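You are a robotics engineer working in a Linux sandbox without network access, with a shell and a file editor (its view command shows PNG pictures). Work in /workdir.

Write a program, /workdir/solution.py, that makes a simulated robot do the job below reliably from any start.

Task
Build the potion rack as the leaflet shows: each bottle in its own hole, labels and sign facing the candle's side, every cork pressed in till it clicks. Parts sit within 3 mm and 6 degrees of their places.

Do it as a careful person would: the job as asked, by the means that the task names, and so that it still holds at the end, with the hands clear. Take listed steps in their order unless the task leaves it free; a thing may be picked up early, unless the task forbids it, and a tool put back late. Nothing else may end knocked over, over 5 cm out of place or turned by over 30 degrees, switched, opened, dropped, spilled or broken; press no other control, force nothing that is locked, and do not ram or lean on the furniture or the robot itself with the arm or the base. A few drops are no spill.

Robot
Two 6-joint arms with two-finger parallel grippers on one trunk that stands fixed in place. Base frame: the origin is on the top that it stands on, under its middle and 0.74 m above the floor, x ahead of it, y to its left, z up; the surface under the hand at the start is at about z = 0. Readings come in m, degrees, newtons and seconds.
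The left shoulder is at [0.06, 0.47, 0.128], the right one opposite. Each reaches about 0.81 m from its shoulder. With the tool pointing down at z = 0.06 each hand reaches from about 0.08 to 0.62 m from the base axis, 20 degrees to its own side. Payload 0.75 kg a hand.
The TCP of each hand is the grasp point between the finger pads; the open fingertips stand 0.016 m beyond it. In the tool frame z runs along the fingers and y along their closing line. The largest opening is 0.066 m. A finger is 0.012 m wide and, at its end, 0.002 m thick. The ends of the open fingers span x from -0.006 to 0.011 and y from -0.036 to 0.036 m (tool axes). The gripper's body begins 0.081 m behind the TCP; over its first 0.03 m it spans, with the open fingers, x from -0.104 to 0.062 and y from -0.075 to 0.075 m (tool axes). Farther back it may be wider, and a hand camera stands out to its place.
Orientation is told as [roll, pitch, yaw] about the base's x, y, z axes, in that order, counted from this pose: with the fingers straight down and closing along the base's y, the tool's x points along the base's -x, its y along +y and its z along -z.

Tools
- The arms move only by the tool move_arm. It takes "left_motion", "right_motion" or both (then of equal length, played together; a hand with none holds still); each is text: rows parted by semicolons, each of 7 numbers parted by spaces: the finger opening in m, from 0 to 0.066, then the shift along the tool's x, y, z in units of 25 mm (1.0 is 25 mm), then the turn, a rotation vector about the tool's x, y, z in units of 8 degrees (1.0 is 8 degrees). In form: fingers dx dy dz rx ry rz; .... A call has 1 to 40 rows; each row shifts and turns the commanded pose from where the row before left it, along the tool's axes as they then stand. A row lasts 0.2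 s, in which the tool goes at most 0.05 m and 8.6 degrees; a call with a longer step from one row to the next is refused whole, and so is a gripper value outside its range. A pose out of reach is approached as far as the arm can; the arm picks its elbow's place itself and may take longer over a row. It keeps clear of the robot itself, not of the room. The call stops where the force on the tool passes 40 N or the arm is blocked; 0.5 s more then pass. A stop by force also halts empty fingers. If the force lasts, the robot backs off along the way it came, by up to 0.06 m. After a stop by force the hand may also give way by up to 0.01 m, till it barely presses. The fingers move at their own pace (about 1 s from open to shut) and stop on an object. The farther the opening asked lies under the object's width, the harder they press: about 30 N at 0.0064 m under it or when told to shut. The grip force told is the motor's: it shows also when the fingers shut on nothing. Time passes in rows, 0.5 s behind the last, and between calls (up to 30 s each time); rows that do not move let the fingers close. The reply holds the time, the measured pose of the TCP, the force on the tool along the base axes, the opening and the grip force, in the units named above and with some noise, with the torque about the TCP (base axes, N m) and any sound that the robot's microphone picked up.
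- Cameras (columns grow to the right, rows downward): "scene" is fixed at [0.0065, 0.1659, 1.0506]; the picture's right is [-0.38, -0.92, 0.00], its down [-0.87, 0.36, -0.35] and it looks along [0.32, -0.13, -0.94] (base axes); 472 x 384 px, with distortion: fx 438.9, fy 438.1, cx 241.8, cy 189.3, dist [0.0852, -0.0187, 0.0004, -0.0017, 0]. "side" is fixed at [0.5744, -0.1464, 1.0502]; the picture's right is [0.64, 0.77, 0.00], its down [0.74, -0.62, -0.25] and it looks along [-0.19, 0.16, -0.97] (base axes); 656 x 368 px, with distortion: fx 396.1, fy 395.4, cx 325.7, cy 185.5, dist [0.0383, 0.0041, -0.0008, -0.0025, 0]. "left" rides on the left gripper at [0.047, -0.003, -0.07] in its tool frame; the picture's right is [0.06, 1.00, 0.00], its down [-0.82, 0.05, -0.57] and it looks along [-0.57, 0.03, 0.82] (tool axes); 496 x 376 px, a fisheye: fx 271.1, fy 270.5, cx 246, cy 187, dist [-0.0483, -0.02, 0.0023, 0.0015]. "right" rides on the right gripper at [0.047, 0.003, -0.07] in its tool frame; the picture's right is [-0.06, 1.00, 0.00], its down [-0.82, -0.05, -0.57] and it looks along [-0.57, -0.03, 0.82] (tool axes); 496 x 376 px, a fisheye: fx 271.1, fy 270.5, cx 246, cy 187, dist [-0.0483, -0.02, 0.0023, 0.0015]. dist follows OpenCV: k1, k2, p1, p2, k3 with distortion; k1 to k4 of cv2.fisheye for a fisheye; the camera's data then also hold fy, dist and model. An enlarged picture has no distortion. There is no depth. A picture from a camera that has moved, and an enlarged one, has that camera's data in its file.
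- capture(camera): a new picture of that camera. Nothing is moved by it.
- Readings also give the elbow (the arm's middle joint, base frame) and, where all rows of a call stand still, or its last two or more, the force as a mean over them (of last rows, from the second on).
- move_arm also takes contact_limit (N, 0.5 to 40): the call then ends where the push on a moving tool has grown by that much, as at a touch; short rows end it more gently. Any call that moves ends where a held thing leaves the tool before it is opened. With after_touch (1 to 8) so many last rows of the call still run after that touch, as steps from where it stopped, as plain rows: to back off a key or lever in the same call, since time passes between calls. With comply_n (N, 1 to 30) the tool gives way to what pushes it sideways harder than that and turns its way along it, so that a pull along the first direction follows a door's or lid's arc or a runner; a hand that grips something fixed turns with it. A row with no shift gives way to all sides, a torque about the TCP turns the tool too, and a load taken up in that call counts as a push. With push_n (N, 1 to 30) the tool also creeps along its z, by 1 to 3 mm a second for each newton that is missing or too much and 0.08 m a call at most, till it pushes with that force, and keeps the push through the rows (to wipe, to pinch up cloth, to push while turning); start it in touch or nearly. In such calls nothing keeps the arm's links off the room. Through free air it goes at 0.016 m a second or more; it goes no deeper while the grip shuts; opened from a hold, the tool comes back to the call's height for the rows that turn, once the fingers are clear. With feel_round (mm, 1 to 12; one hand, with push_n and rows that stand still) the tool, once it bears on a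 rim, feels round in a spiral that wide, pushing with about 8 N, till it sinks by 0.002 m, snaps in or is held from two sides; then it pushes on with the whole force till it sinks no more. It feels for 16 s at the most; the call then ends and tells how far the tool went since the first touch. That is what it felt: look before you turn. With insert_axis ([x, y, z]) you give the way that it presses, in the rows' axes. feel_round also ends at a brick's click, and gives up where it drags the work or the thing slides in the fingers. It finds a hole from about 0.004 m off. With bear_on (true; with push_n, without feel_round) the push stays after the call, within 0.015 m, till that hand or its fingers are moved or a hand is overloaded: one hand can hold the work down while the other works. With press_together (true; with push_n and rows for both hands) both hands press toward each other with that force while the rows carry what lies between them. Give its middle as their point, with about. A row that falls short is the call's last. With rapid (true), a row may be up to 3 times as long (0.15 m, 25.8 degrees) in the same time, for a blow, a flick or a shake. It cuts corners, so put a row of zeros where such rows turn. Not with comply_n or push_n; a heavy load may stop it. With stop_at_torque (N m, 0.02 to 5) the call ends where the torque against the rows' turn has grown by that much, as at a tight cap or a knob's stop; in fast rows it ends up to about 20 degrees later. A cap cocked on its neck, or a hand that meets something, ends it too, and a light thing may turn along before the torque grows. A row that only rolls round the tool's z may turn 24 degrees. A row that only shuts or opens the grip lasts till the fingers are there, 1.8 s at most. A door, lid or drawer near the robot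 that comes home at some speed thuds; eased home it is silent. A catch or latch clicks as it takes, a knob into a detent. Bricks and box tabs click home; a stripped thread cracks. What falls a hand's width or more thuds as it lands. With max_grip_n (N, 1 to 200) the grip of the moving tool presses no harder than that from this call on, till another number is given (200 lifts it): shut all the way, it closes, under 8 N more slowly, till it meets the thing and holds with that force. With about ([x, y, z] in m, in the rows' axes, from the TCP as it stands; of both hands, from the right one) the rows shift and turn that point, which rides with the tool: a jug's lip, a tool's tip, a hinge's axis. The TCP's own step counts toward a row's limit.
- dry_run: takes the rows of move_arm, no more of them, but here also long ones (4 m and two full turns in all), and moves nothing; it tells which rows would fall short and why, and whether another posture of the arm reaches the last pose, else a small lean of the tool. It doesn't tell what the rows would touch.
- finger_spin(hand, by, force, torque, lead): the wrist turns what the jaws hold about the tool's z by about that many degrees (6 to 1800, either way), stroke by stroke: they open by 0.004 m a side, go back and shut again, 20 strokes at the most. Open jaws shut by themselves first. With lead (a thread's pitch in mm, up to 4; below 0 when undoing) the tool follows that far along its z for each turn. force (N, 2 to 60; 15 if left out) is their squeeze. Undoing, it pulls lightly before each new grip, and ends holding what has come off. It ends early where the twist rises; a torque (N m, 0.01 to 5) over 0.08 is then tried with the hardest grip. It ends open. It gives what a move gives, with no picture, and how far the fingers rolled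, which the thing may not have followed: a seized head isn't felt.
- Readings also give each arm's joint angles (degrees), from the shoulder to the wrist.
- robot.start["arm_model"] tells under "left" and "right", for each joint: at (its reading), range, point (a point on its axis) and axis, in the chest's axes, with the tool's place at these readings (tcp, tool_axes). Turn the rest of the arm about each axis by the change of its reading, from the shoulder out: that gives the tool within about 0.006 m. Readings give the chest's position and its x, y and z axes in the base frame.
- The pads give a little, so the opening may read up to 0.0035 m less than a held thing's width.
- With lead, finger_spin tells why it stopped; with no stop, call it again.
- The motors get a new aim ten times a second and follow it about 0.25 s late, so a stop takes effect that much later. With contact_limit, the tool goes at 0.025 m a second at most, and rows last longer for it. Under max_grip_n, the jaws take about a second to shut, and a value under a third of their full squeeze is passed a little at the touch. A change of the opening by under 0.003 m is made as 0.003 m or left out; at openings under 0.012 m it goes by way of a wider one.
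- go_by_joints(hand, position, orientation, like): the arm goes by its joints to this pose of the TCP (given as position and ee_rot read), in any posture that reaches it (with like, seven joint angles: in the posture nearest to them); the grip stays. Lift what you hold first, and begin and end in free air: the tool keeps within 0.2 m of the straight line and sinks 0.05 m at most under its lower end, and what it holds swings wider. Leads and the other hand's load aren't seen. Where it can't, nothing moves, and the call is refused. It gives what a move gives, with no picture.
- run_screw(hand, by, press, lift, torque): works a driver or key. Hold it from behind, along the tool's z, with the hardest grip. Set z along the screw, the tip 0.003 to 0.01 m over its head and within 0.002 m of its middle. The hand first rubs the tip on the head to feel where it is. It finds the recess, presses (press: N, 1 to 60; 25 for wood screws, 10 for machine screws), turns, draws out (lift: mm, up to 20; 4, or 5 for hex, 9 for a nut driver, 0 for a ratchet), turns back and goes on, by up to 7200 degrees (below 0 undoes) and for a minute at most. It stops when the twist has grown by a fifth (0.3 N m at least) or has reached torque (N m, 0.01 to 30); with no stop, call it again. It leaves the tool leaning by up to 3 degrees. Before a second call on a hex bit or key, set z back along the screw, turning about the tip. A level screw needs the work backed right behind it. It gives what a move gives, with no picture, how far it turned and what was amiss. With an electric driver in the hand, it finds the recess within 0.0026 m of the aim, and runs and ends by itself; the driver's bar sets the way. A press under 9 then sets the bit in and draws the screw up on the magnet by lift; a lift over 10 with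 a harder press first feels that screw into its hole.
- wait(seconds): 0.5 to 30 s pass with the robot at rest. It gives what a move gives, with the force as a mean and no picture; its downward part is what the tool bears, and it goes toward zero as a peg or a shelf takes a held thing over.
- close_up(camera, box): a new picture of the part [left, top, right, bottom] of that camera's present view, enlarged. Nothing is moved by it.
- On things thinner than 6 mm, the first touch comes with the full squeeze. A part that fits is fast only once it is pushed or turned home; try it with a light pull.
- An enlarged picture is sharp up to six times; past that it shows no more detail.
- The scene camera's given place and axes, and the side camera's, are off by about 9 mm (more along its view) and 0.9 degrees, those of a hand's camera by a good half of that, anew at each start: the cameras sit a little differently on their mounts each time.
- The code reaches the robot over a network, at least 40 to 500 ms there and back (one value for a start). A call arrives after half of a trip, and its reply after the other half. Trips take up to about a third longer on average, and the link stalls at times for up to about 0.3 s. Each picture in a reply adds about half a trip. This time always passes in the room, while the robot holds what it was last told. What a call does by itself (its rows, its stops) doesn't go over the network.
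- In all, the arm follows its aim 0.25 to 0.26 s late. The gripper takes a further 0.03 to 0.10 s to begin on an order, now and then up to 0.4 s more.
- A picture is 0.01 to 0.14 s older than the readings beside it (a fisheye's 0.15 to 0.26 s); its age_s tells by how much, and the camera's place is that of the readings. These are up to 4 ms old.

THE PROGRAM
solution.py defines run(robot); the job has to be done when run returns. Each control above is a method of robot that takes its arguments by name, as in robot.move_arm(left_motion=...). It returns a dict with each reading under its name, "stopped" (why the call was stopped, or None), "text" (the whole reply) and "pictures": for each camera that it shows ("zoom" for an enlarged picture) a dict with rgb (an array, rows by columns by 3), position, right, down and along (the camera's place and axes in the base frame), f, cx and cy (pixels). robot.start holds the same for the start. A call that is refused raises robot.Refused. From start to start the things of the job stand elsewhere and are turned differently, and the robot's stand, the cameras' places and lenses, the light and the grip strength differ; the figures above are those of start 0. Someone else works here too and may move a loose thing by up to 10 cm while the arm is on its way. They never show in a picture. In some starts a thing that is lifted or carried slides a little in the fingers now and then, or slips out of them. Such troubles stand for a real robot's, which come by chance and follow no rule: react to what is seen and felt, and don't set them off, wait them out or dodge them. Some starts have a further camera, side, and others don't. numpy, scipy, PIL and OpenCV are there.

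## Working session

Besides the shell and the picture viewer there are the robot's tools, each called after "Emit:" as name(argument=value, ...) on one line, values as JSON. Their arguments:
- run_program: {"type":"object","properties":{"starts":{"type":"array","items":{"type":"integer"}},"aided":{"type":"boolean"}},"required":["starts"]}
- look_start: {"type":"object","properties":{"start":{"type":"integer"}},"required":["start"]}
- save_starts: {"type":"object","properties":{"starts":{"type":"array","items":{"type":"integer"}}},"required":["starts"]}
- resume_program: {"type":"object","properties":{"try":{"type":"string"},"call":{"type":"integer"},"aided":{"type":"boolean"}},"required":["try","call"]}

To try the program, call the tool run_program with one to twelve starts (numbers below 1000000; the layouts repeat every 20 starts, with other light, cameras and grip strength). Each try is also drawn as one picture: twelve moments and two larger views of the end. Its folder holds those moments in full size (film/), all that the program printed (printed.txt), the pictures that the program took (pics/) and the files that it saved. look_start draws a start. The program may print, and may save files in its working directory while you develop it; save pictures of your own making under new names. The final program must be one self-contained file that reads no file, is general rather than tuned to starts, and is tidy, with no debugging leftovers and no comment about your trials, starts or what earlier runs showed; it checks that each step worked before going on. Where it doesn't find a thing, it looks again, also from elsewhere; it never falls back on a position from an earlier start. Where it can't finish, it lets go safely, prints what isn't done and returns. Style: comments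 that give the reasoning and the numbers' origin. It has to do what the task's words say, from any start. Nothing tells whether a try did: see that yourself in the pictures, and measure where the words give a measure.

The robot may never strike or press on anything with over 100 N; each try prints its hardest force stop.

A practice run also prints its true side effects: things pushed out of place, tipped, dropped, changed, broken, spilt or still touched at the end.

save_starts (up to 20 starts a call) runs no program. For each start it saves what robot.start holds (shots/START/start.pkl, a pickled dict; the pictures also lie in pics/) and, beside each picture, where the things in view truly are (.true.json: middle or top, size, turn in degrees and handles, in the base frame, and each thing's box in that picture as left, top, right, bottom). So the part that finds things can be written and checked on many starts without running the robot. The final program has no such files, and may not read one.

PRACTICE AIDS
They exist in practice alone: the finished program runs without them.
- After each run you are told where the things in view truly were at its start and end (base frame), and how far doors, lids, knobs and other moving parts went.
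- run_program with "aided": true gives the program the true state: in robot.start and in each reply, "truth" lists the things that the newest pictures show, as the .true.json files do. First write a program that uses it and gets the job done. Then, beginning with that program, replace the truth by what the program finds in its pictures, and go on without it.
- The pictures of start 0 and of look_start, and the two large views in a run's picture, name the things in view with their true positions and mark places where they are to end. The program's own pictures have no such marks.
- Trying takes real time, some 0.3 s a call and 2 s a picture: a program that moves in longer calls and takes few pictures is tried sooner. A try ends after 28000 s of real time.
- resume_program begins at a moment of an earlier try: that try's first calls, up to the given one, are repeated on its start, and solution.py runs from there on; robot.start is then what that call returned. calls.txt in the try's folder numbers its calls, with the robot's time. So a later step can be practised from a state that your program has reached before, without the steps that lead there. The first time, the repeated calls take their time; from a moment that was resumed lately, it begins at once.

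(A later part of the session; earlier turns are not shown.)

```bash
cd /workdir && cat src/60_room.py src/62_kinds.py src/70_bench.py
```

```text
# ------------------------------------------------------------------ keeping clear of things

def skin(sections, step):
    """Points, about step mm apart, on the walls between four-cornered sections."""
    points = []
    for low, high in zip(sections, sections[1:]):
        for t in np.linspace(0, 1, 2 + int(np.abs(high - low).max() / step)):
            ring = low + t * (high - low)
            for a, b in zip(ring, np.roll(ring, -1, 0)):
                points += list(np.linspace(a, b, 1 + int(np.linalg.norm(b - a) / step), endpoint=False))
    return np.array(points) * MM


def box_skin(corners, step):
    low, high = corners[:4], corners[4:]
    return skin([0 * low + low.mean(0), low, high, 0 * high + high.mean(0)], step)


# The gripper's body in the tool frame: rail, camera with its stalk, the larger camera housing, motor and wrist.
BODY = [block(30, 75, -102, -81), block(16, 10, -97, -72, 46), block(22, 30, -132, -86, -84),
        block(38, 30, -225, -102)]
BODY_POINTS = np.concatenate([box_skin(corners, 16) for corners in BODY])
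BODY_ROOM = 7 * MM      # the body is farther from what the camera measures than the fingers are, and less well known
HAND_CORNERS = np.concatenate(BODY + [sections[-1] for sections in finger_sections(0.02)]) * MM
HAND_SHAPE = Shape().solid(np.concatenate(BODY + [block(8, 36, 15, 16)])).done()


@functools.lru_cache(maxsize=None)
def hand_points(opening):
    """Points on the hand, and how much more room than the fingertips each of them needs."""
    fingers = np.concatenate([skin(sections[k], step) for sections in finger_sections(opening)
                              for k, step in ((slice(0, 3), 9), (slice(2, 4), 4))])
    return np.r_[fingers, BODY_POINTS], np.r_[ramp(fingers[:, 2], 0, -0.06) * 3 * MM, [BODY_ROOM] * len(BODY_POINTS)]


def stands_shape():
    """The robot's post and the feet of its arms."""
    s = Shape().lathe(52, 0, 52, 20).lathe(45, 0, 45, 900)
    for y in (-470, 470):
        s.solid(np.r_[np.c_[circle(115, 60, y), [0] * 32], np.c_[circle(80, 60, y), [170] * 32]][::4])
    return s.done()


def hems_shape():
    """The ground covered by the shirt and the napkin that lie off the board's ends, from the plinth."""
    shirt = (48, 378), (112, 448), (100, 560), (0, 600), (-90, 540), (-80, 475), (-35, 405), (-10, 392)
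    napkin = (63, -354), (100, -378), (120, -500), (60, -575), (-20, -570), (-32, -400)
    return Shape().plate(shirt, -60, 0).plate(napkin, -60, 0).done()


STANDS, HEMS = (stands_shape(), np.eye(4)), hems_shape()


def furniture(plinth):
    """What stands fixed round the plinth, as (shape, pose)."""
    leaflet = Shape().solid([(x, y, z) for y in (-212, 212) for x, z in ((183, -21), (318, 246), (380, -21))])
    holders = Shape()
    for y in (-290, 290):
        holders.solid(block(21, 11, -13, -3, 125, y))
    for y in (-64, 64):
        holders.solid(block(10, 17, -13, -3, 135, y))
    for x, y in itertools.product((-30, 30), (-121, 121)):
        holders.solid(block(17, 4, -13, -5, x, y))
    for y in (-46, 46):
        holders.solid(block(30, 4, -13, -5, -98, y))
    walls = Shape().solid(block(500, 50, -21, 900, 0, -655)).solid(block(50, 700, -21, 900, 450, 0))
    cloths = Shape().solid(block(70, 70, -21, 30, 0, 515)).solid(block(50, 60, -21, 20, 35, -510))
    fixed = leaflet.done(), holders.done(), walls.done(), cloths.done(), PLINTH
    return [(shape, plinth) for shape in fixed] + [STANDS, (BOARD, plinth @ BOARD_AT)]


class Obstacles:
    def __init__(self, things):
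        self.things = [(shape, inv(T), *self.bounds(apply(T, shape.points))) for shape, T in things]

    @staticmethod
    def bounds(points, margin=0.03):
        return points.min(0) - margin, points.max(0) + margin

    def clearance(self, points, room=0.0):
        """The least distance from the points to the table or a thing, told up to about 2 cm."""
        room = np.broadcast_to(room, len(points))
        least, (low, high) = min(0.02, (points[:, 2] - room).min()), self.bounds(points, 0)
        for shape, back, start, end in self.things:
            if np.all(high > start) and np.all(low < end):
                near = np.all((points > start) & (points < end), axis=1)
                if near.any():
                    least = min(least, (shape.distance(apply(back, points[near])) - room[near]).min())
        return least

    def hand(self, T, opening):
        points, room = hand_points(round(opening, 3))
        return self.clearance(apply(T, points), room)


def lifted(arm, T, height):
    """T brought up to a height, and moved sideways as far as the arm's limits demand."""
    steps = np.array(list(itertools.product(np.arange(-15, 16) * 0.01, repeat=2)))
    options = np.tile(raised(T, max(0, height - T[2, 3])), (len(steps), 1, 1))
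    options[:, :2, 3] += steps
    return options[np.argmin(arm.strain(options) + 30 * np.linalg.norm(steps, axis=1))]


class Route:
    """Ways to a goal: straight up to a gate, across by the joints (which also unwinds the wrist) to another, and
    straight down. On the move the arm strays by up to 15 mm, so the room asked for grows to that away from the ends."""

    def __init__(self, arm, goal, obstacles):
        self.arm, self.obstacles = arm, obstacles
        self.ends = [(T, min(self.clearance(T), 12 * MM) - 1 * MM) for T in (arm.T, goal)]
        self.floor = min(3 * MM, *(room for _, room in self.ends)) - 1 * MM

    def clearance(self, T):
        arm, least = self.arm, self.obstacles.hand(T, self.arm.opening)
        return min(least, self.obstacles.clearance(apply(T @ arm.hold, arm.held.kind.skin))) if arm.held else least

    def spare(self, poses):
        """The least share of the room asked for that there is, from the first pose that is within the arm's limits."""
        allowed, least = np.isfinite(self.arm.strain(np.array(poses), 0.25)), 1.0
        if not allowed[allowed.argmax():].all():
            return -math.inf
        for T in poses:
            asked = min(room + 0.25 * (distance_between(T, end) + degrees_between(T, end) * MM) for end, room in self.ends)
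            least = min(least, (self.clearance(T) - self.floor) / (min(asked, 17 * MM) - self.floor))
        return least

    def gate(self, end, height):
        """The freest way between an end and a height, as (spare, pose up there)."""
        best, top = (-math.inf, end), lifted(self.arm, end, height)
        for x, y in [(0, 0), *circle(0.025)[::4], *circle(0.06)[::4]]:
            gate = shift(x, y) @ top
            if best[0] < 1 and self.arm.strain(gate) < math.inf:
                best = max(best, (self.spare(line(end, gate, 0.012, 7)), gate), key=lambda option: option[0])
        return best

    def by_joints(self, A, B):
        a, b = self.arm.backward(A), self.arm.backward(B)
        count = 1 + int(max(np.abs(b - a)[:3].max() / 3, np.abs(b - a).max() / 6))
        return [self.arm.forward(a + (b - a) * (i + 1) / count) for i in range(count)]

    def options(self):
        (start, _), (goal, _), gates = *self.ends, {}
        direct = self.by_joints(start, goal)
        yield self.spare(direct), [direct]
        for detour, height in itertools.product((False, True), (0.12, 0.16, 0.2, 0.24, 0.28, 0.32)):
            gates[height] = gates.get(height) or (self.gate(start, height), self.gate(goal, height))
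            (up, A), (down, B) = gates[height]
            stops = [A, lifted(self.arm, self.arm.home, height), B] if detour else [A, B]
            across = [self.by_joints(*pair) for pair in zip(stops, stops[1:])]
            yield min(up, down, self.spare(sum(across, []))), [line(start, A, 0.02, 7), *across, line(B, goal, 0.015, 7)]

    def legs(self):
        best = -math.inf, None
        for option in self.options():
            best = max(best, option, key=lambda option: option[0])
            if best[0] >= 1:
                break
        print(end='   route %.2f %s\n' % (best[0], [round(float(room) * 1000, 1) for _, room in self.ends]) * int(best[0] < 1))
        if best[0] < 0.2:
            raise Failure("no free way for the " + self.arm.side + " hand")
        return best[1]

# ------------------------------------------------------------------ parts and ways to hold them

PINCH = np.array([2.5, 0, 11]) * MM     # the middle of the patch that grips, 5 mm behind the fingertips
TIPS = np.array([2.8, 0, 16]) * MM      # the middle of the shut fingertips
# T is the tool's pose in the part's frame. A rough grasp serves only to get a part out of a tight spot.
Grasp = collections.namedtuple("Grasp", "T width cost rough")
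# What gives a part away in a picture: colours, the point where they centre, their spread (mm), their least share.
Mark = collections.namedtuple("Mark", "tones point size share")
LEANS = np.array([0, 10, -10, 20, -20, 30, -30, 38, -38, 45, -45, 52, -52, 60, -60])
LEVEL = np.array([75, -75, 90, -90, 105, -105])         # for a part that lies
OVER = np.array([120, -120, 135, -135, 145, -145])      # for one that stands on its head


def grasps(point, yaws, width, leans, cost=0.0, back=0.0, rough=False):
    """Grasps at a point (mm), closing along the part's y turned by each yaw, and leaning about that line. The
    fingers stay back by so many mm from their usual depth."""
    turns = [rot("zy", yaw, lean) @ DOWN for yaw in yaws for lean in leans]
    return [Grasp(pose(R, np.multiply(point, MM) - R @ (PINCH + back * MM * EZ)), width * MM, cost + rough, rough)
            for R in turns]


class Kind:
    """entry is how far above its place (mm) a part first meets what takes it, and rests are the ways in which it
    can be at rest, each at several yaws. The shape is the same after each of so many turns about its z."""

    def __init__(self, name, shape, entry, ways, rests, mark, turns):
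        self.name, self.shape, self.entry, self.rests, self.mark = name, shape, entry * MM, rests, mark
        self.grasps = [g for g in ways if shape.distance(apply(g.T, BODY_POINTS)).min() > 8 * MM]
        self.turns = np.array([pose(rot("z", 360 * i / turns)) for i in range(turns)])
        self.round, self.flat = turns > 4, np.ptp(shape.points, axis=0)[:2].min() < 0.01
        spans = [np.linspace(a, b, 2 + int((b - a) / 0.006)) for a, b in zip(shape.points.min(0), shape.points.max(0))]
        grid = np.array(list(itertools.product(*spans)))
        points = np.r_[shape.edges[:, :3], grid[np.abs(shape.distance(grid) + 2 * MM) < 2.5 * MM]]
        self.skin = points[np.unique((points / 0.004).round(), axis=0, return_index=True)[1]]


def any_yaw(R, span=360, step=15):
    return [rot("z", yaw) @ R for yaw in range(0, span, step)]


SIDES, FACES = (0, 180), (90, 270)
UPRIGHT, LYING = np.eye(3), rot("y", 90)
QUARTERS = [pose(R) for R in any_yaw(UPRIGHT, step=90)]
FLAT = [any_yaw(rot("x", 90), step=10), any_yaw(rot("x", -90), step=10)]
END_KIND = Kind("end", END, 9, grasps((0, 0, 65), SIDES, 6, LEANS) + grasps((0, 0, 90), SIDES, 6, LEANS, 1.0), [],
                Mark(["black"], EZ * 0.04, 14, 0.5), 2)
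SHELF_KIND = Kind("shelf", SHELF, 96, grasps((0, 0, 1), SIDES, 15, LEANS[:7]), [any_yaw(UPRIGHT, 180, 6)],
                  Mark(["orange"], SHELF.middle, 50, 0.5), 2)
SIGN_KIND = Kind("sign", SIGN, 22, grasps((0, 0, 24), FACES, 4, LEANS), [], Mark(["purple"], SIGN.middle, 40, 0.4), 2)
BOTTLE_GRASPS = (grasps((0, 0, 42), SIDES + FACES, 30, np.r_[LEANS, LEVEL])
                 + grasps((0, 0, 13), SIDES + FACES, 30, LEVEL, rough=True)
                 + grasps((0, 0, 64), range(0, 360, 30), 20, LEANS[:9], rough=True))        # by the lip
BOTTLE_KIND = Kind("bottle", BOTTLE, 22, BOTTLE_GRASPS, [any_yaw(UPRIGHT, 90), any_yaw(LYING)],
                   Mark(COLOURS, EZ * 0.04, 12, 0.05), 4)
# Distance is what one camera tells worst, and with the tool leaning back that would be sideways to the neck.
CORK_GRASPS = ([grasps((0, 0, 15), [0], 19, [lean], 2 * ramp(lean, 5, -20))[0] for lean in LEANS]
               + grasps((0, 0, 13), [0], 19, LEVEL) + grasps((0, 0, 9), [0], 19, OVER, back=0.5))
CORK_KIND = Kind("cork", CORK, 8, CORK_GRASPS, [[UPRIGHT], [rot("y", 180)], any_yaw(LYING, step=30)],
                 Mark(["tan"], CORK.middle, 7, 0.5), 24)
CANDLE_GRASPS = (grasps((0, 0, 32), [0], 16, np.r_[LEANS, LEVEL], back=1.5)
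                 + grasps((0, 0, 6), [0], 16, LEVEL, back=2, rough=True))
CANDLE_KIND = Kind("candle", CANDLE, 9, CANDLE_GRASPS, [[UPRIGHT], any_yaw(LYING)],
                   Mark(["flame"], EZ * 0.051, 4, 0.02), 24)


class Part:
    """place is its pose in the finished rack, from the middle of the plinth's top; hosts are the parts that take
    it there, if other than the plinth."""

    def __init__(self, name, kind, place, hosts=(), T=None, colour=None):
        self.name, self.kind, self.shape, self.T, self.colour = name, kind, kind.shape, T, colour
        self.votes, self.last_seen = None, None     # for the label being on each face; where it was before it got lost
        self.place, self.hosts, self.placed = shift(*np.multiply(place, MM)), hosts, False
        self.turns = kind.turns if kind.round else kind.turns[:1]       # in which it may be set in its place

    @property
    def middle(self):
        return apply(self.T, self.shape.middle)

    def label_known(self):
        return self.votes is None or np.sum(self.votes > 0) == 1 or np.sum(self.votes < 0) == 3

    def lose(self):
        self.last_seen, self.T, self.placed = self.middle, None, False


def kit(plinth):
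    """The parts in the leaflet's order. The bottles run from left to right as in COLOURS, 46 mm apart."""
    ends = [Part(name + " end", END_KIND, (12, 97 * side, -9), T=plinth @ END_AT[side])
            for name, side in (("right", -1), ("left", 1))]
    shelf = Part("shelf", SHELF_KIND, (12, 0, 18), ends, plinth @ SHELF_AT)
    bottles = [Part(c + " bottle", BOTTLE_KIND, (12, 69 - 46 * i, 0), [shelf], colour=c)
               for i, c in enumerate(COLOURS)]
    corks = [Part(f"cork of the {b.name}", CORK_KIND, b.place[:3, 3] / MM + (0, 0, 58), [b]) for b in bottles]
    sign = Part("sign", SIGN_KIND, (12, 0, 92), ends, plinth @ SIGN_AT)
    return [*ends, shelf, *bottles, *corks, sign, Part("candle", CANDLE_KIND, (-29, -62, -9))]

# ------------------------------------------------------------------ the bench: what stands where

class Bench:
    def __init__(self, robot):
        self.arms = [Arm(robot, "right"), Arm(robot, "left")]
        self.plinth, self.parts, self.fixed = None, [], [STANDS]

    def lay_out(self, plinth):
        self.plinth, self.parts, self.fixed = plinth, kit(plinth), furniture(plinth)

    def follow(self, seen):
        """The board isn't fixed: if the plinth is seen well off where it was, all that is on the board has slid along."""
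        off = gap(seen, self.plinth) * (0, 0, 1, 1, 1, 0)
        if np.linalg.norm(off[3:]) > 3 * MM or abs(off[2]) > math.radians(1.5):
            print('   FOLLOW', fmt(off))
            slide = nudge(self.plinth, off) @ inv(self.plinth)
            for part in self.parts:
                if part.T is not None and not self.holder(part) and self.ground(part.middle) > 0:
                    part.T = slide @ part.T
            self.plinth, self.fixed = slide @ self.plinth, furniture(slide @ self.plinth)

    def place_of(self, part):
        return self.plinth @ part.place

    def other(self, arm):
        return self.arms[1 - self.arms.index(arm)]

    def holder(self, part):
        return next((arm for arm in self.arms if arm.held is part), None)

    def ground(self, point):
        """The height of the plinth, the board or the table under a point."""
        for shape, T in ((PLINTH, self.plinth), (BOARD, self.plinth @ BOARD_AT)):
            if np.all(np.abs(apply(inv(T), point)[:2]) < shape.points.max(0)[:2]):
                return T[2, 3]
        return 0.0

    def off_rim(self, point):
        """The outward direction if a point is within 35 mm of the board's rim, else None."""
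        T = self.plinth @ BOARD_AT
        local = apply(inv(T), point)[:2]
        beyond = np.abs(local) - BOARD.points.max(0)[:2]
        axis = beyond.argmax()
        return T[:3, axis] * np.sign(local[axis]) if abs(beyond[axis]) < 0.035 else None

    def things(self, *but):
        return [(p.shape, p.T) for p in self.parts if p.T is not None and p not in but and not self.holder(p)]

    def loads(self, *but):
        return [(arm.held.shape, arm.T @ arm.hold) for arm in self.arms if arm.held and arm.held not in but]

    def obstacles(self, arm, *but):
        """What is in a hand's way; with no arm given, all but the hands and their loads."""
        others = [(HAND_SHAPE, self.other(arm).T)] + self.loads(arm.held) if arm else []
        return Obstacles(self.fixed + others + self.things(*but))

    def screens(self, views, *but):
        """All that may hide something in these views."""
        hands = {view.side: fingers_in(view) for view in views}
        hands.update({arm.side: (fingers_shape(arm.opening), arm.T) for arm in self.arms if arm.side not in hands})
        return list(hands.values()) + self.loads(*but) + self.fixed[:2] + self.things(*but)

    def vantage(self, point, distance, slants, worth=lambda sight: 0, *but):
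        """The best place from which an empty hand's camera has a free sight of a point, between its open fingers
        and slanting by so many degrees from the vertical, as (arm, tool pose, direction of sight); or None."""
        free = [arm for arm in self.arms if not arm.held]
        options, obstacles = [], self.obstacles(free[0] if len(free) == 1 else None)
        for arm, yaw, slant, off in itertools.product(free, range(0, 360, 20), slants, (30, 10)):
            T = arm.eye_on(point, rot("zy", yaw, off - slant) @ DOWN, distance, off)
            sight, strain = unit(point - (T @ arm.mount())[:3, 3]), arm.strain(T)
            way = distance_between(T, arm.T) + degrees_between(T, arm.T) / 300
            cost = strain + 2 * np.linalg.norm(T[:2, 3] - arm.shoulder[:2]) + 1.5 * way - worth(sight)
            if strain < 3 and cost < math.inf:
                options.append((cost, arm, T, sight))
        for _, arm, T, sight in sorted(options, key=lambda option: option[0]):
            eye = collections.namedtuple("Eye", "T")(T @ arm.mount())
            if not unseen(eye, point[None], self.fixed[:1] + self.things(*but), 0.015)[0]:
                if min(obstacles.hand(T, 0.066), obstacles.hand(raised(T, -0.03), 0.066)) > 0.012 and arm.reaches(T):
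                    return arm, T, sight
        return None

    def stand_at(self, vantage):
        arm, T, sight = vantage
        arm.grip = 0.066
        self.travel(arm, T)
        return arm, sight

    def missing(self):
        return [part for part in self.parts if part.T is None]

    def is_vacant(self, point):
        return Obstacles(self.things()).clearance(point[None]) > 0

    def travel(self, arm, goal):
        """Take one arm to a pose, with the other one out of the way unless it holds something."""
        other = self.other(arm)
        if not other.held and distance_between(other.T, other.home) > 0.05:
            self.go(other, other.home)
        self.go(arm, goal)

    def go(self, arm, goal):
        arm.witnessing = None
        with arm.trying(goal):
            must(arm.follow(Route(arm, goal, self.obstacles(arm)).legs()))
```

```bash
cd /workdir && cat src/71_start.py src/72_plan.py
```

```text
# ------------------------------------------------------------------ finding the kit and calibrating on it

KIT = (Shape().add(PLINTH).add(SHELF, SHELF_AT).add(BOARD, BOARD_AT).add(SIGN, SIGN_AT).add(END, END_AT[1])
       .add(END, END_AT[-1]).done())
# Looks at the kit for the left arm (the right one mirrors them), spread over the postures that the job needs: the
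# point looked at (from the plinth, m), the tool's yaw, pitch and roll (degrees), and the distance (m).
CALIBRATION_LOOKS = (
    (-0.035, 0.06, 0, -20, -10, 0.26), (-0.035, 0.06, 0, 0, -30, 0.28), (-0.035, 0.06, -60, -40, 0, 0.3),
    (-0.035, 0.06, -90, -20, 0, 0.28), (-0.035, 0.06, 80, 5, 0, 0.28), (-0.04, 0.0, 0, 10, 0, 0.2),
    (-0.04, 0.0, -150, -10, 10, 0.2), (0.09, 0.22, 20, -10, 0, 0.26), (0.09, 0.22, -130, -25, 0, 0.26),
    (-0.07, 0.17, -60, -25, 0, 0.25), (-0.06, 0.1, 130, -10, -15, 0.24))


def kit_in(view):
    """The plinth's pose as told by the orange shelf that lies before it, or None."""
    mask = cv2.morphologyEx(np.uint8(view.tone("orange") > 0.4), cv2.MORPH_CLOSE, np.ones((5, 5)))
    best = 0.06, None
    for contour in cv2.findContours(mask, cv2.RETR_EXTERNAL, cv2.CHAIN_APPROX_SIMPLE)[0]:
        (x, y), sides, angle = cv2.minAreaRect(np.float32(view.at_height(contour[:, 0], 0.02)[:, :2]))
        misfit = np.abs(np.sort(sides) - (0.054, 0.216)).sum()
        if misfit < best[0] and view.inside(contour, 2).all():
            yaw = (angle + 90 * (sides[0] > sides[1]) + 90) % 180 - 90
            best = misfit, pose(rot("z", yaw), (x, y, PLINTH_TOP + SHELF_AT[2, 3])) @ inv(SHELF_AT)
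    return best[1]


def look_pose(arm, plinth, x, y, yaw, pitch, roll, distance):
    R = plinth[:3, :3] @ rot("zyx", arm.sign * yaw, pitch, arm.sign * roll) @ DOWN
    return lifted(arm, arm.eye_on(apply(plinth, (x, arm.sign * y, 0)), R, distance, 8), 0.16)


def balance(arm, plinth):
    """Set the camera's white balance by the board's wood, and give a wide view with that balance."""
    view = arm.look()
    grid = list(itertools.product(np.linspace(-0.13, 0.1, 24), np.linspace(-0.28, 0.28, 40), [BOARD_AT[2, 3]]))
    pixels = view.project(apply(plinth, grid))
    colours = sample(unclipped(view.picture["rgb"]), pixels[view.inside(pixels)])
    warmth = colours[:, 0] - colours[:, 2]
    arm.white = np.median(colours[warmth >= np.percentile(warmth, 30)], axis=0) / BOARD_RGB
    return arm.look()


def find_kit(bench, arm):
    """A wide view with the kit in it, and the plinth's pose there. The search begins in the middle of the stretch
    that both hands reach."""
    near = shift(0.31, -0.02, PLINTH_TOP) if bench.plinth is None else bench.plinth
    for x, y in ((0, 0), (0, -0.07), (0, 0.09), (0.07, 0), (-0.07, 0)):
        bench.travel(arm, look_pose(arm, shift(x, y) @ near, -0.05, 0.02, 0, -10, -12, 0.29))
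        view = balance(arm, shift(x, y) @ near)
        for red in (1, 1.06, 0.94):
            seen = kit_in(View(view.picture, view.T, arm.white * (red, 1, 1)))
            if seen is not None and distance_between(seen, near) < 0.25:
                view = balance(arm, seen)
                fit = locate(KIT, seen, spread(3, 15), [view], [fingers_in(view)])
                if fit.support > 0.6 and fit.count > 120:
                    return view, fit.T
    raise Failure("the kit is not to be seen")


def calibrate(bench):
    """The readings are off by millimetres and degrees, so each arm first learns its errors from its own camera."""
    calibration = None
    for arm in bench.arms:
        view, seen = find_kit(bench, arm)
        yaw = math.degrees(math.atan2(seen[1, 0], seen[0, 0]))
        calibration = calibration or Calibration(bench.arms, pose(rot("z", yaw), (*seen[:2, 3], PLINTH_TOP)))
        bench.lay_out(calibration.plinth(calibration.x))
        good = [calibration.sight(arm, view, KIT, view.q, [fingers_in(view)], seen)]
        openings = [0.066, 0.03]
        for look in CALIBRATION_LOOKS:
            bench.lay_out(calibration.plinth(calibration.x))
            T = look_pose(arm, bench.plinth, *look)
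            if math.isinf(arm.strain(T)) or bench.obstacles(None).hand(raised(T, -0.06), 0.066) < 0:
                print('   skip', look)
                continue
            bench.travel(arm, T)
            if openings:
                arm.fingers(openings[0])
                view = arm.look(arm.T[:3, 3], 0.045)
                view.T = view.mount
                if calibration.sight(arm, view, fingers_shape(arm.opening), None, least=0.9):
                    openings.pop(0)
                arm.fingers(0.066)
            view = arm.look()
            start = None if sum(good) > 3 else kit_in(view)
            good.append(calibration.sight(arm, view, KIT, view.q, [fingers_in(view), bench.fixed[0]], start))
        if sum(good) < 5 or 0.066 in openings:
            raise Failure(f"the {arm.side} camera gives too few clear views of the kit")
    bench.lay_out(calibration.plinth(calibration.x))
    return calibration

# ------------------------------------------------------------------ choosing hand and grasp

Hold = collections.namedtuple("Hold", "cost T opening")     # T is the part's pose, with the turn chosen if there are several
Move = collections.namedtuple("Move", "arm grasp start end final")
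HOVER = 0.028           # how high above the mouth of its place a part is brought, with room for the arm's sag
MOVE_COST = 3.0         # as against the costs of a strained arm, a leaning tool or a tight fit, which reach about 3 each
GRAZE = 3 * MM          # as a last resort the hand may come that much too close, since it gives way by more


def standoff(part, grasp):
    """How far back along the tool's z the fingertips are clear of the part, with 2 cm to spare."""
    points = apply(inv(grasp.T), part.kind.skin)
    return 0.036 - points[np.abs(points[:, 0]) < 0.035, 2].min()


class Stand:
    """A part at one pose, or at several that look alike, and what it costs to hold it there in each of some ways
    (arm, grasp). The part leaves or comes upright by rise, and the hand along its own z. The costs begin as lower
    bounds, and take in the obstacles when hold is asked."""

    def __init__(self, part, poses, ways, obstacles, rise=0.03, lean_cost=6):
        self.part, self.poses, self.ways, self.obstacles, self.rise = part, poses, ways, obstacles, rise
        self.tools, self.bounds, self.holds = poses @ np.array([grasp.T for _, grasp in ways])[:, None], 0, {}
        floor, strain = apply(poses[0], part.shape.points)[:, 2].min(), []
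        for arm, own in itertools.groupby(range(len(ways)), lambda way: ways[way][0]):
            tools = self.tools[list(own)]
            reach = np.maximum(arm.strain(shift(z=rise) @ tools), arm.strain(tools @ shift(z=-0.05)))
            strain += list(arm.strain(tools) + 0.8 * reach)
        up = self.tools[..., 2, :]
        lowest = (up[..., :3] @ HAND_CORNERS.T).min(-1) + up[..., 3]
        # The fingers must close level on the part, or they would roll it.
        self.charge(np.where(lowest > min(floor, BOARD_TOP) - GRAZE, strain, math.inf)
                    + lean_cost * (1 + up[..., 2]) + 6 * np.abs(up[..., 1]))

    def charge(self, extra):
        self.bounds = self.bounds + extra
        self.costs = self.bounds.min(1)

    def hold(self, way):
        if way not in self.holds:
            (arm, grasp), best = self.ways[way], Hold(math.inf, None, None)
            for k, play in itertools.product(np.argsort(self.bounds[way]), (16 * MM, 9 * MM)):
                cost, opening = self.bounds[way][k] + 0.5 * (play < 0.01), min(grasp.width + play, 0.066)
                if cost < best.cost:
                    cost += self.crowding(self.tools[way, k], grasp, opening) + self.blindness(arm, self.tools[way, k])
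                    if cost < best.cost and arm.reaches(self.tools[way, k]):
                        best = Hold(cost, self.poses[k], opening)
            self.holds[way], self.costs[way] = best, best.cost
        return self.holds[way]

    def crowding(self, tool, grasp, opening):
        back, least = standoff(self.part, grasp), math.inf
        for T in (tool, tool @ shift(z=-back / 2), tool @ shift(z=-back), raised(tool, self.rise)):
            least = min(least, self.obstacles.hand(T, opening))
            if least < -GRAZE:
                return math.inf
        return 3 * ramp(least, 5 * MM, 0) ** 2 + 15 * ramp(least, 0, -GRAZE)

    def blindness(self, arm, tool):
        """A cost for something standing between the camera and the part, in the fingers or once they have drawn back."""
        eyes = arm.mount()[:3, 3] - np.outer([0, 0.05], EZ)
        sights = apply(tool, np.linspace(eyes, 0.25 * eyes, 14).reshape(-1, 3))
        return 1.5 * ramp(self.obstacles.clearance(sights), 6 * MM, 0)


def cloth_cost(bench, stand):
    """A cost for fingertips that would come down on a cloth and pinch it along with the part."""
    sides = np.array([[grasp.width / 2 + 8 * MM] for _, grasp in stand.ways])[..., None] * stand.tools[..., :3, 1]
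    tips = (stand.tools @ np.r_[TIPS, 1])[..., :3] + np.array([sides, -sides])
    return 10 * ramp(HEMS.distance(apply(inv(bench.plinth), tips).reshape(-1, 3)), 5 * MM, -20 * MM).reshape(tips.shape[:-1]).max(0)


def free_spots(bench, part):
    """Spots on the board, and how much room is left round a part that is set down on each."""
    spots = apply(bench.plinth @ BOARD_AT, [(x, y, 0) for x in np.arange(-0.12, 0.1, 0.015) for y in np.arange(-0.27, 0.28, 0.015)])
    things = [(PLINTH, bench.plinth), bench.fixed[1]] + bench.things(part)
    return spots, np.min([shape.distance(apply(inv(T), spots)) for shape, T in things], 0) - part.shape.radius


def stages(bench, part, ways, obstacles):
    """Stands on free spots of the board, where a part can be set down to be taken anew."""
    spots, room = free_spots(bench, part)
    stands = []
    for x, y in ((-0.1, 0), (-0.07, 0.15), (-0.07, -0.15), (0, 0.23), (0, -0.23), (-0.1, 0.26), (-0.1, -0.26)):
        worth = np.minimum(room, 0.04) - 0.25 * np.linalg.norm(spots - apply(bench.plinth, (x, y, 0)), axis=1)
        for R in sum(part.kind.rests, []) if room[worth.argmax()] > 0.003 else []:
            foot = np.r_[(R @ part.shape.middle)[:2], (part.shape.points @ R[2]).min()]
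            stands.append(Stand(part, pose(R, spots[worth.argmax()] - foot) @ part.kind.turns, ways, obstacles))
    return stands


def cheapest_chain(start, goal, between, may_finish):
    """The cheapest moves from start to goal, three at most, as (cost, [(stand, way, stand), ...])."""
    stands, extra = [start] + between, MOVE_COST + np.array([grasp.cost for _, grasp in start.ways])
    barred = np.array([0 if may_finish(stand) else math.inf for stand in stands])
    while True:
        costs, to_go, layers = np.array([stand.costs for stand in stands]), None, []
        for _ in range(3):
            arrive = goal.costs[None] if to_go is None else costs[1:] + to_go[1:, None]
            leave = costs + extra + arrive.min(0, initial=math.inf) + (barred[:, None] if to_go is None else 0)
            to_go = leave.min(1)
            layers.append((to_go[0], leave, arrive))
        count = int(np.argmin([layer[0] for layer in layers]))
        if math.isinf(layers[count][0]):
            return math.inf, []
        at, chain = 0, []
        for i in range(count, -1, -1):
            way = layers[i][1][at].argmin()
            after = layers[i][2][:, way].argmin() + 1
            chain.append((stands[at], way, stands[after] if i else goal))
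            at = after
        unsure = [(stand, way) for a, way, b in chain for stand in (a, b) if way not in stand.holds]
        if not unsure:
            return layers[count][0], chain
        unsure[0][0].hold(unsure[0][1])


def next_move(bench, part):
    """The first move of the cheapest way to bring a part to its place, from where it is or as it is held."""
    kind, obstacles, holder = part.kind, bench.obstacles(None, part), bench.holder(part)
    ways = [(arm, grasp) for arm in bench.arms for grasp in kind.grasps]
    ways += [(holder, holder.grasp._replace(T=inv(holder.hold), cost=0))] if holder else []
    start = Stand(part, part.T @ part.turns, ways, obstacles)
    goal = Stand(part, bench.place_of(part) @ part.turns, ways, obstacles, kind.entry + HOVER, 15)
    start.charge(cloth_cost(bench, start))
    goal.charge(np.array([[math.inf if grasp.rough else 0] for _, grasp in ways]))
    if holder:
        start.costs[:], start.costs[-1] = math.inf, 0
        start.holds[len(ways) - 1] = Hold(0, part.T, holder.opening)

    def may_finish(stand):
        """A stand's turns ignore where a part's face is, which only an upright part can make up for."""
        return part.label_known() if stand is start else kind.round or tilt_of(stand.poses[0]) < 1

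    cost, chain = cheapest_chain(start, goal, [], may_finish)
    regrip = holder and holder.regrip
    if cost > 2 * MOVE_COST or regrip:
        between = stages(bench, part, ways, obstacles)
        chain = cheapest_chain(start, goal, between, lambda stand: may_finish(stand) and not (regrip and stand is start))[1] or chain
    if not chain:
        raise Failure("no hand can bring the " + part.name + " to its place")
    print('plan', part.name, round(cost, 2), [(ways[w][0].side, Rotation.from_matrix(ways[w][1].T[:3,:3]@DOWN).as_euler('ZXY',degrees=True).round()[::2].tolist(), round(float(a.hold(w).cost), 1), round(float(b.hold(w).cost), 1), (b.hold(w).T[:3, 3] * 1000).round().tolist(), round(tilt_of(b.hold(w).T))) for a, w, b in chain])
    _, way, end = chain[0]
    return Move(*ways[way], start.hold(way), end.hold(way), end is goal)
```

```bash
cd /workdir && cat src/73_search.py src/80_job.py
```

```text
# ------------------------------------------------------------------ finding the loose parts

def covered(view, things):
    """Which pixels show one of these things."""
    mask = np.zeros(view.size[::-1], np.uint8)
    for points in (apply(T, corners) for shape, T in things for corners in shape.corners):
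        a, b = (points[k] for k in np.triu_indices(len(points), 1))
        to_a, to_b = view.depth(a) - 0.02, view.depth(b) - 0.02         # cut off what is behind the camera
        cut = to_a * to_b < 0
        points = np.r_[points[view.depth(points) > 0.02], a[cut] + (b - a)[cut] * (to_a[cut] / (to_a - to_b)[cut])[:, None]]
        if len(points) > 2:
            cv2.fillConvexPoly(mask, cv2.convexHull(np.int32(view.project(points).clip(-3e4, 3e4))), 1)
    return mask


def corners_in(view, free, per_mm):
    """How densely edges of several directions meet. The wood's grain and the board's rim run one way only."""
    colour = cv2.GaussianBlur(view.colour, (0, 0), 1.2)
    gx, gy = (cv2.Sobel(colour, cv2.CV_32F, *order) / 8 / (colour[..., :1] + 25) for order in ((1, 0), (0, 1)))
    strength = np.sqrt(np.sum(gx * gx + gy * gy, 2)) + 1e-6
    weight = ramp(strength, 0.01, 0.025) / strength ** 2 * free
    xx, xy, yy = (cv2.GaussianBlur(np.sum(a * b, 2) * weight, (0, 0), 8 * per_mm) for a, b in ((gx, gx), (gx, gy), (gy, gy)))
    return (xx + yy) / 2 - np.hypot((xx - yy) / 2, xy)


def cues(view, kind, known):
    """Pixels, off the known things, where a part of this kind may have its mark; the clearest first."""
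    wide = view.f * MM / view.depth(view.at_height(view.size / 2, 0.02))
    view, per_mm = view.reduced(min(1, 2 / wide)), min(wide, 2)
    free = cv2.distanceTransform(1 - covered(view, known), cv2.DIST_L2, 3) > 4 * per_mm
    if kind is CORK_KIND:       # it has much the colour of the wood
        maps = [corners_in(view, free, per_mm)]
    else:
        maps = [cv2.GaussianBlur(view.tone(tone) * free, (0, 0), kind.mark.size * per_mm) for tone in kind.mark.tones]
    strength = np.max(maps, 0)
    peaks = (strength == cv2.dilate(strength, np.ones((int(25 * per_mm),) * 2))) & (strength > 0.05)
    rows, columns = np.nonzero(peaks)
    return np.c_[columns, rows][np.argsort(-strength[peaks])][:12] * wide / per_mm


def resting(bench, kind, R, view, pixel):
    """The pose, turned as R, at which a part rests on what is under it and has its mark at that pixel."""
    height = -((kind.shape.points - kind.mark.point) @ R[2]).min()
    height += bench.ground(view.at_height(pixel, height + BOARD_TOP) + R @ (kind.shape.middle - kind.mark.point))
    return pose(R, view.at_height(pixel, height) - R @ kind.mark.point)


def merit(fit, kind):
    """The length of silhouette (mm) that was found, less about half of all that was looked for, so that a small
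    outline doesn't win by fitting a detail of a large one; and less for the part's colour left just outside it."""
    if not fit.outlines:
        return -math.inf
    view, stray = fit.outlines[0].view, 0
    if kind is not CORK_KIND:
        per_mm = view.f * MM / view.depth(fit.T[:3, 3])
        outside = cv2.distanceTransform(1 - covered(view, [(kind.shape, fit.T)]), cv2.DIST_L2, 3) / per_mm
        tone = max((view.tone(tone) for tone in kind.mark.tones), key=lambda tone: tone[outside == 0].sum())
        stray = min(tone[(outside > 1.5) & (outside < 12)].sum() / per_mm ** 2 / 3, 30)
    return (fit.score - 0.45) * fit.outlines[0].length / MM - stray


def end_for_end(T, kind):
    """A lying thing looks much the same when it is turned round about the middle of its body."""
    middle = shift(*apply(T, 0.41 * EZ * kind.shape.points[:, 2].max()))
    return middle @ pose(rot("z", 180)) @ inv(middle) @ T


def recognise(bench, view, pixel, kind, screens):
    """The best fit of a kind of part, standing or lying in any way, with its mark near a pixel. It is sought in a
    reduced picture, where edges are caught from farther off."""
    point, fits = view.at_height(pixel, 0.03), []
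    rim, scale = bench.off_rim(point), 55 * view.depth(point) / (view.f * kind.shape.radius)
    small = view.reduced(min(scale, 1))
    sideways = [0.8 * kind.mark.size] * 2
    cov = spread([1.5, 1.5, 5], sideways + [1]) if rim is None else spread([4, 4, 5], sideways + [2.5])
    for rest, lean in itertools.product(kind.rests, [0] if rim is None else [0, 14, 22]):
        if not lean or rest[0][2, 2] > 0.9:     # standing with one side on the board, it leans outward
            tilt = turn(np.cross(EZ, rim) * math.radians(lean)) if lean else UPRIGHT
            starts = [resting(bench, kind, tilt @ R, view, pixel) for R in rest]
            fits.append(locate(kind.shape, starts[0], cov, [small], screens, starts, 5))
            if abs(rest[0][2, 2]) < 0.1:
                fits.append(Fit(kind.shape, end_for_end(fits[-1].T, kind), cov, [small], screens))
    fits = [Fit(kind.shape, resting(bench, kind, fit.T[:3, :3], view, view.project(apply(fit.T, kind.mark.point))),
                cov, [view], screens, fit.T, 3) for fit in fits]
    return max(fits, key=lambda fit: merit(fit, kind))


def tone_of(view, kind, T, screens):
    """Which of its kind's colours a part has, or None. Glare and mirrored wood count for no colour."""
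    mask = covered(view, [(kind.shape, T)]) > covered(view, screens)
    shares = [view.tone(tone)[mask].sum() / max(mask.sum(), 1) for tone in kind.mark.tones] + [0]
    print('   tone', kind.name, np.round(shares, 2))
    second, best = np.argsort(shares)[-2:]
    return kind.mark.tones[best] if shares[best] > kind.mark.share + 2.5 * shares[second] else None


def lettering(view, T, screens):
    """For each quarter turn of a bottle's pose, 1 if that puts the label on its -x face, -1 if that face is plain
    and 0 if it can't be seen. A label's letters lie 34 to 42 mm up; plain faces measure under 0.03, labels over 0.1."""
    y, z = np.meshgrid(np.linspace(-10, 10, 61), np.linspace(34, 42, 17))
    light, votes = np.log(view.colour[..., 0] + 10), []
    for quarter in QUARTERS:
        points = apply(T @ quarter, np.dstack([0 * y - 15, y, z]) * MM)
        pixels, facing = view.project(points), unit(points[8, 30] - view.T[:3, 3]) @ (T @ quarter)[:3, 0]
        if facing < 0.2 or not view.inside(pixels).all() or unseen(view, points[::4, ::6].reshape(-1, 3), screens).any():
            votes.append(0)
        else:
            face = sample(light, pixels)
            strokes = np.percentile(np.abs(face[:, 2:] - face[:, :-2]), 75)
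            print('   strokes', round(facing, 2), round(strokes, 3))
            votes.append(int(strokes > 0.08) - int(strokes < 0.045))
    return np.array(votes)


def shown(fit):
    """The share of a fitted shape's silhouette that its view shows."""
    whole = fit.outlines and Outline(fit.outlines[0].view.widened(), fit.shape, fit.T).length
    return whole and fit.outlines[0].length / whole


def inspect(bench, kind, T):
    """Take a closer look, from up to three sides, at what seemed a part at T, and enter it if it is a missing one."""
    middle, sights = apply(T, kind.shape.middle), []
    for _ in range(3):
        vantage = bench.vantage(middle, 0.2 + 2 * kind.shape.radius, (20, 32), lambda sight: -crowded(sight, sights))
        if vantage is None:
            return
        arm, sight = bench.stand_at(vantage)
        view = arm.look([middle], kind.shape.radius + 0.02)
        screens, pixel = bench.screens([view]), view.project(apply(T, kind.mark.point))
        seeds = [pixel] + sorted(cues(view, kind, screens), key=lambda cue: np.linalg.norm(cue - pixel))[:1]
        fit = max((recognise(bench, view, seed, kind, screens) for seed in seeds), key=lambda fit: merit(fit, kind))
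        tone = tone_of(view, kind, fit.T, screens)
        snap(fit, 'inspect ' + kind.name, view)
        print('   inspect', kind.name, tone, round(fit.score, 2), round(shown(fit), 2), (apply(fit.T, kind.shape.middle) * 1000).round(1), round(tilt_of(fit.T)))
        if fit.score > 0.63 and merit(fit, kind) > 12 and shown(fit) > 0.75 and tone:
            for part in bench.missing():
                if part.kind is kind and part.colour in (None, tone):
                    part.T, part.votes = fit.T, lettering(view, fit.T, screens) if part.colour else None
                    break
            return
        if fit.score < 0.5 and not tone:
            return
        sights.append(sight)
        if fit.score > 0.6:
            T, middle = fit.T, apply(fit.T, kind.shape.middle)


def crowded(sight, sights):
    """A cost for looking again from much the same side."""
    return sum(3 * ramp(sight @ other, 0.7, 1) if sight @ other < 0.99 else math.inf for other in sights)


def search(bench, near):
    """Look over the table, outward from a point, till no part is missing; then anew from other angles."""
    grid = apply(bench.plinth, list(itertools.product(np.arange(-11, 12) * 0.03, np.arange(-16, 17) * 0.03, [0.005])))
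    grid = grid[[bench.obstacles(None).clearance(point[None]) > 0 for point in grid]]
    for slants in ((15, 25), (32, 40), (4, 20)):
        todo = grid
        while bench.missing() and len(todo):
            apart = np.linalg.norm(todo[:, None] - todo, axis=2)
            pick = np.argmax(ramp(apart, 0.15, 0.05) @ np.exp(-np.linalg.norm(todo - near, axis=1) / 0.2))
            point, seen = todo[pick], apart[pick] < 0.035
            vantage = bench.vantage(point, 0.36, slants)
            if vantage:
                with contextlib.suppress(Failure):      # what can't be seen from here is left to the next round
                    arm, _ = bench.stand_at(vantage)
                    view = arm.look([point], 0.17)
                    screens = bench.screens([view])
                    seen |= view.inside(view.project(todo), 45) & ~unseen(view, todo, screens, 0.012)
                    print('tile', arm.side, (point * 1000).round(), seen.sum(), len(todo))
                    snap(None, 'tile', view)
                    for kind, T in sightings(bench, view, screens):
                        if kind in [part.kind for part in bench.missing()] and bench.is_vacant(apply(T, kind.shape.middle)):
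                            inspect(bench, kind, T)
            todo = todo[~seen]


def sightings(bench, view, screens):
    """What looks like a missing part in a wide view, as (kind, pose). Corks come last, since much looks like one."""
    found = []
    for kind in sorted({part.kind for part in bench.missing()}, key=lambda kind: -kind.shape.radius):
        for pixel in cues(view, kind, screens + bench.fixed[:-1] + [(k.shape, T) for k, T in found]):
            others = screens + [(k.shape, T) for k, T in found]
            if not sample(covered(view, others), [pixel])[0]:
                fit = recognise(bench, view, pixel, kind, others)
                if fit.score > 0.55 and merit(fit, kind) > 10 and tone_of(view, kind, fit.T, screens):
                    found.append((kind, fit.T))
    return found


def read_label(bench, part):
    """Look at a bottle's faces till the label shows or three of them are plain, and turn its pose to suit."""
    sights = []
    while len(sights) < 5 and not part.label_known():
        unknown = np.array([(part.T @ quarter)[:3, 0] for quarter in QUARTERS])[part.votes == 0]
        vantage = bench.vantage(part.middle, 0.25, (25, 35, 45), lambda sight: (
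            6 * ramp(unknown @ sight, 0.2, 0.33).sum() or -math.inf) - crowded(sight, sights), part)
        if vantage is None:
            break
        arm, sight = bench.stand_at(vantage)
        sights.append(sight)
        view = refind(bench, arm, part)[0]
        part.votes = part.votes + lettering(view, part.T, bench.screens([view], part))
    if part.label_known():
        quarter = part.votes.argmax()
        part.T, part.votes = part.T @ QUARTERS[quarter], np.roll(part.votes, -quarter)


def levelled(T, kind):
    """The nearest pose in which a part rests square on a flat top."""
    up = T[2, :3]
    ups = np.r_[np.eye(3), -np.eye(3)] if not kind.round else np.array([EZ, -EZ, unit(up * (1, 1, 0))])
    middle = T @ shift(*kind.shape.middle)
    return middle @ pose(turn(np.cross(ups[np.argmax(ups @ up)], up))) @ inv(middle) @ T


def refind(bench, arm, part):
    """Measure anew where a loose part is. If it isn't there any more, it counts as missing."""
    lying, cov = abs(part.T[2, 2]) < 0.5, spread([1.5, 1.5, 2.5], [3, 3, 1.5])
    views = pictures_of(arm, apply(part.T, part.shape.points), 0.02 if lying else 0.012)
    screens = bench.screens(views, part)
    fit = locate(part.shape, part.T, cov, views, screens)
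    if lying:
        other = Fit(part.shape, end_for_end(fit.T, part.kind), cov, views, screens, widest=8)
        print('   flip', round(merit(fit, part.kind)), round(merit(other, part.kind)))
        if merit(other, part.kind) > merit(fit, part.kind) + 8:
            fit, part.T, part.votes = other, other.T, part.colour and 0 * part.votes
    level = levelled(part.T, part.kind)
    if part.kind.round and degrees_between(level, part.T) < 5:      # so small a thing shows its tilt poorly
        fit = max(Fit(part.shape, level, spread(0.3, [4, 4, 0.8]), views, screens, fit.T), fit,
                  key=lambda f: f.score - 0.08 * (f is fit))
    snap(fit, 'pre ' + part.name, views[0])
    print('   pre', part.name, round(fit.support, 2), round(fit.score, 2), fit.count, fmt(gap(fit.T, part.T)))
    if fit.score < 0.5 or fit.count < 30:
        part.lose()
        raise Failure("the " + part.name + " is not where it was")
    part.T = fit.T
    return views

# ------------------------------------------------------------------ the job

def advance(bench, part):
    """Take a part one move nearer to its place."""
    if not bench.holder(part):
        if is_plugged(bench, part):
            return press_home(bench, part)
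        if part.colour:
            read_label(bench, part)
        if is_engaged(bench, part) and part.label_known():
            check_placed(bench, part)
            accept(bench, part)
            if part.placed or is_plugged(bench, part):
                return
        try:
            move = next_move(bench, part)
        except Failure:
            part.lose()
            raise
        with move.arm.trying(move.start.T @ move.grasp.T):
            pick(bench, move, part)
    try:
        move = next_move(bench, part)
    except Failure:
        arm = bench.holder(part)
        lay_aside(bench, arm)
        return refind(bench, arm, part)
    with move.arm.trying(move.end.T @ move.grasp.T):
        (set_in if move.final else put_down)(bench, move)


def recover(bench):
    """Bring the record of what is where in line with what the fingers hold."""
    for arm in bench.arms:
        arm.note(arm.robot.wait(seconds=0.5))
        if arm.held:
            arm.held.T = arm.T @ arm.hold
            if not arm.grips(arm.grasp.width):
                arm.held.lose()
                arm.held = None


def allot_corks(bench):
    """The corks are all alike: each bottle gets the one that lies most on its own side."""
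    corks = [part for part in bench.parts if part.kind is CORK_KIND]
    for cork, T in zip(corks, sorted((cork.T for cork in corks), key=lambda T: 1 if T is None else -T[1, 3])):
        cork.T = T


def fit_part(bench, part):
    for _ in range(14):
        if part.T is None:
            search(bench, bench.plinth[:3, 3] if part.last_seen is None else part.last_seen)
        if part.T is None:
            raise Failure("the " + part.name + " is not to be found")
        try:
            advance(bench, part)
        except Failure as failure:
            say("Trying anew:", failure)
            recover(bench)
        if part.placed:
            return
    raise Failure("the " + part.name + " could not be set in its place")


def build(bench):
    for part in bench.parts:
        if not part.placed:
            fit_part(bench, part)


def prepare(bench):
    for arm in bench.arms:
        arm.sync()
        bench.go(arm, arm.home)
    calibrate(bench)
    search(bench, bench.plinth[:3, 3])
    allot_corks(bench)


def lay_aside(bench, arm):
    """Set what is held down on the freest spot of the board, as it hangs in the fingers."""
    part, T = arm.held, arm.T @ arm.hold
    spots, room = free_spots(bench, part)
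    points = apply(T, part.shape.points)
    foot = np.r_[points[:, :2].mean(0), points[:, 2].min()]
    poses = [shift(*spot - foot) @ T for spot in spots]
    T = poses[np.argmin(arm.strain(poses @ inv(arm.hold)) - 200 * room)]
    bench.travel(arm, raised(T, HOVER) @ inv(arm.hold))
    lower(arm, arm.hold, T, 4 * MM)
    let_go(arm, 0.066, standoff(part, arm.grasp))


def park(bench):
    """Leave the hands empty and clear of the work."""
    for arm in sorted(bench.arms, key=lambda arm: not arm.held):
        for _ in range(3):
            try:
                if arm.held:
                    lay_aside(bench, arm)
                bench.go(arm, arm.home)
                break
            except (Failure, arm.robot.Refused) as failure:
                say("The", arm.side, "hand is held up:", failure)
                arm.sync()
                arm.move(raised(arm.T, 0.04))


def run(robot):
    bench = Bench(robot)
    try:
        prepare(bench)
        build(bench)
    except (Failure, robot.Refused) as failure:
        say("Stopped:", failure)
        say("Not done:", ", ".join(part.name for part in bench.parts if not part.placed) or "everything")
    park(bench)
```

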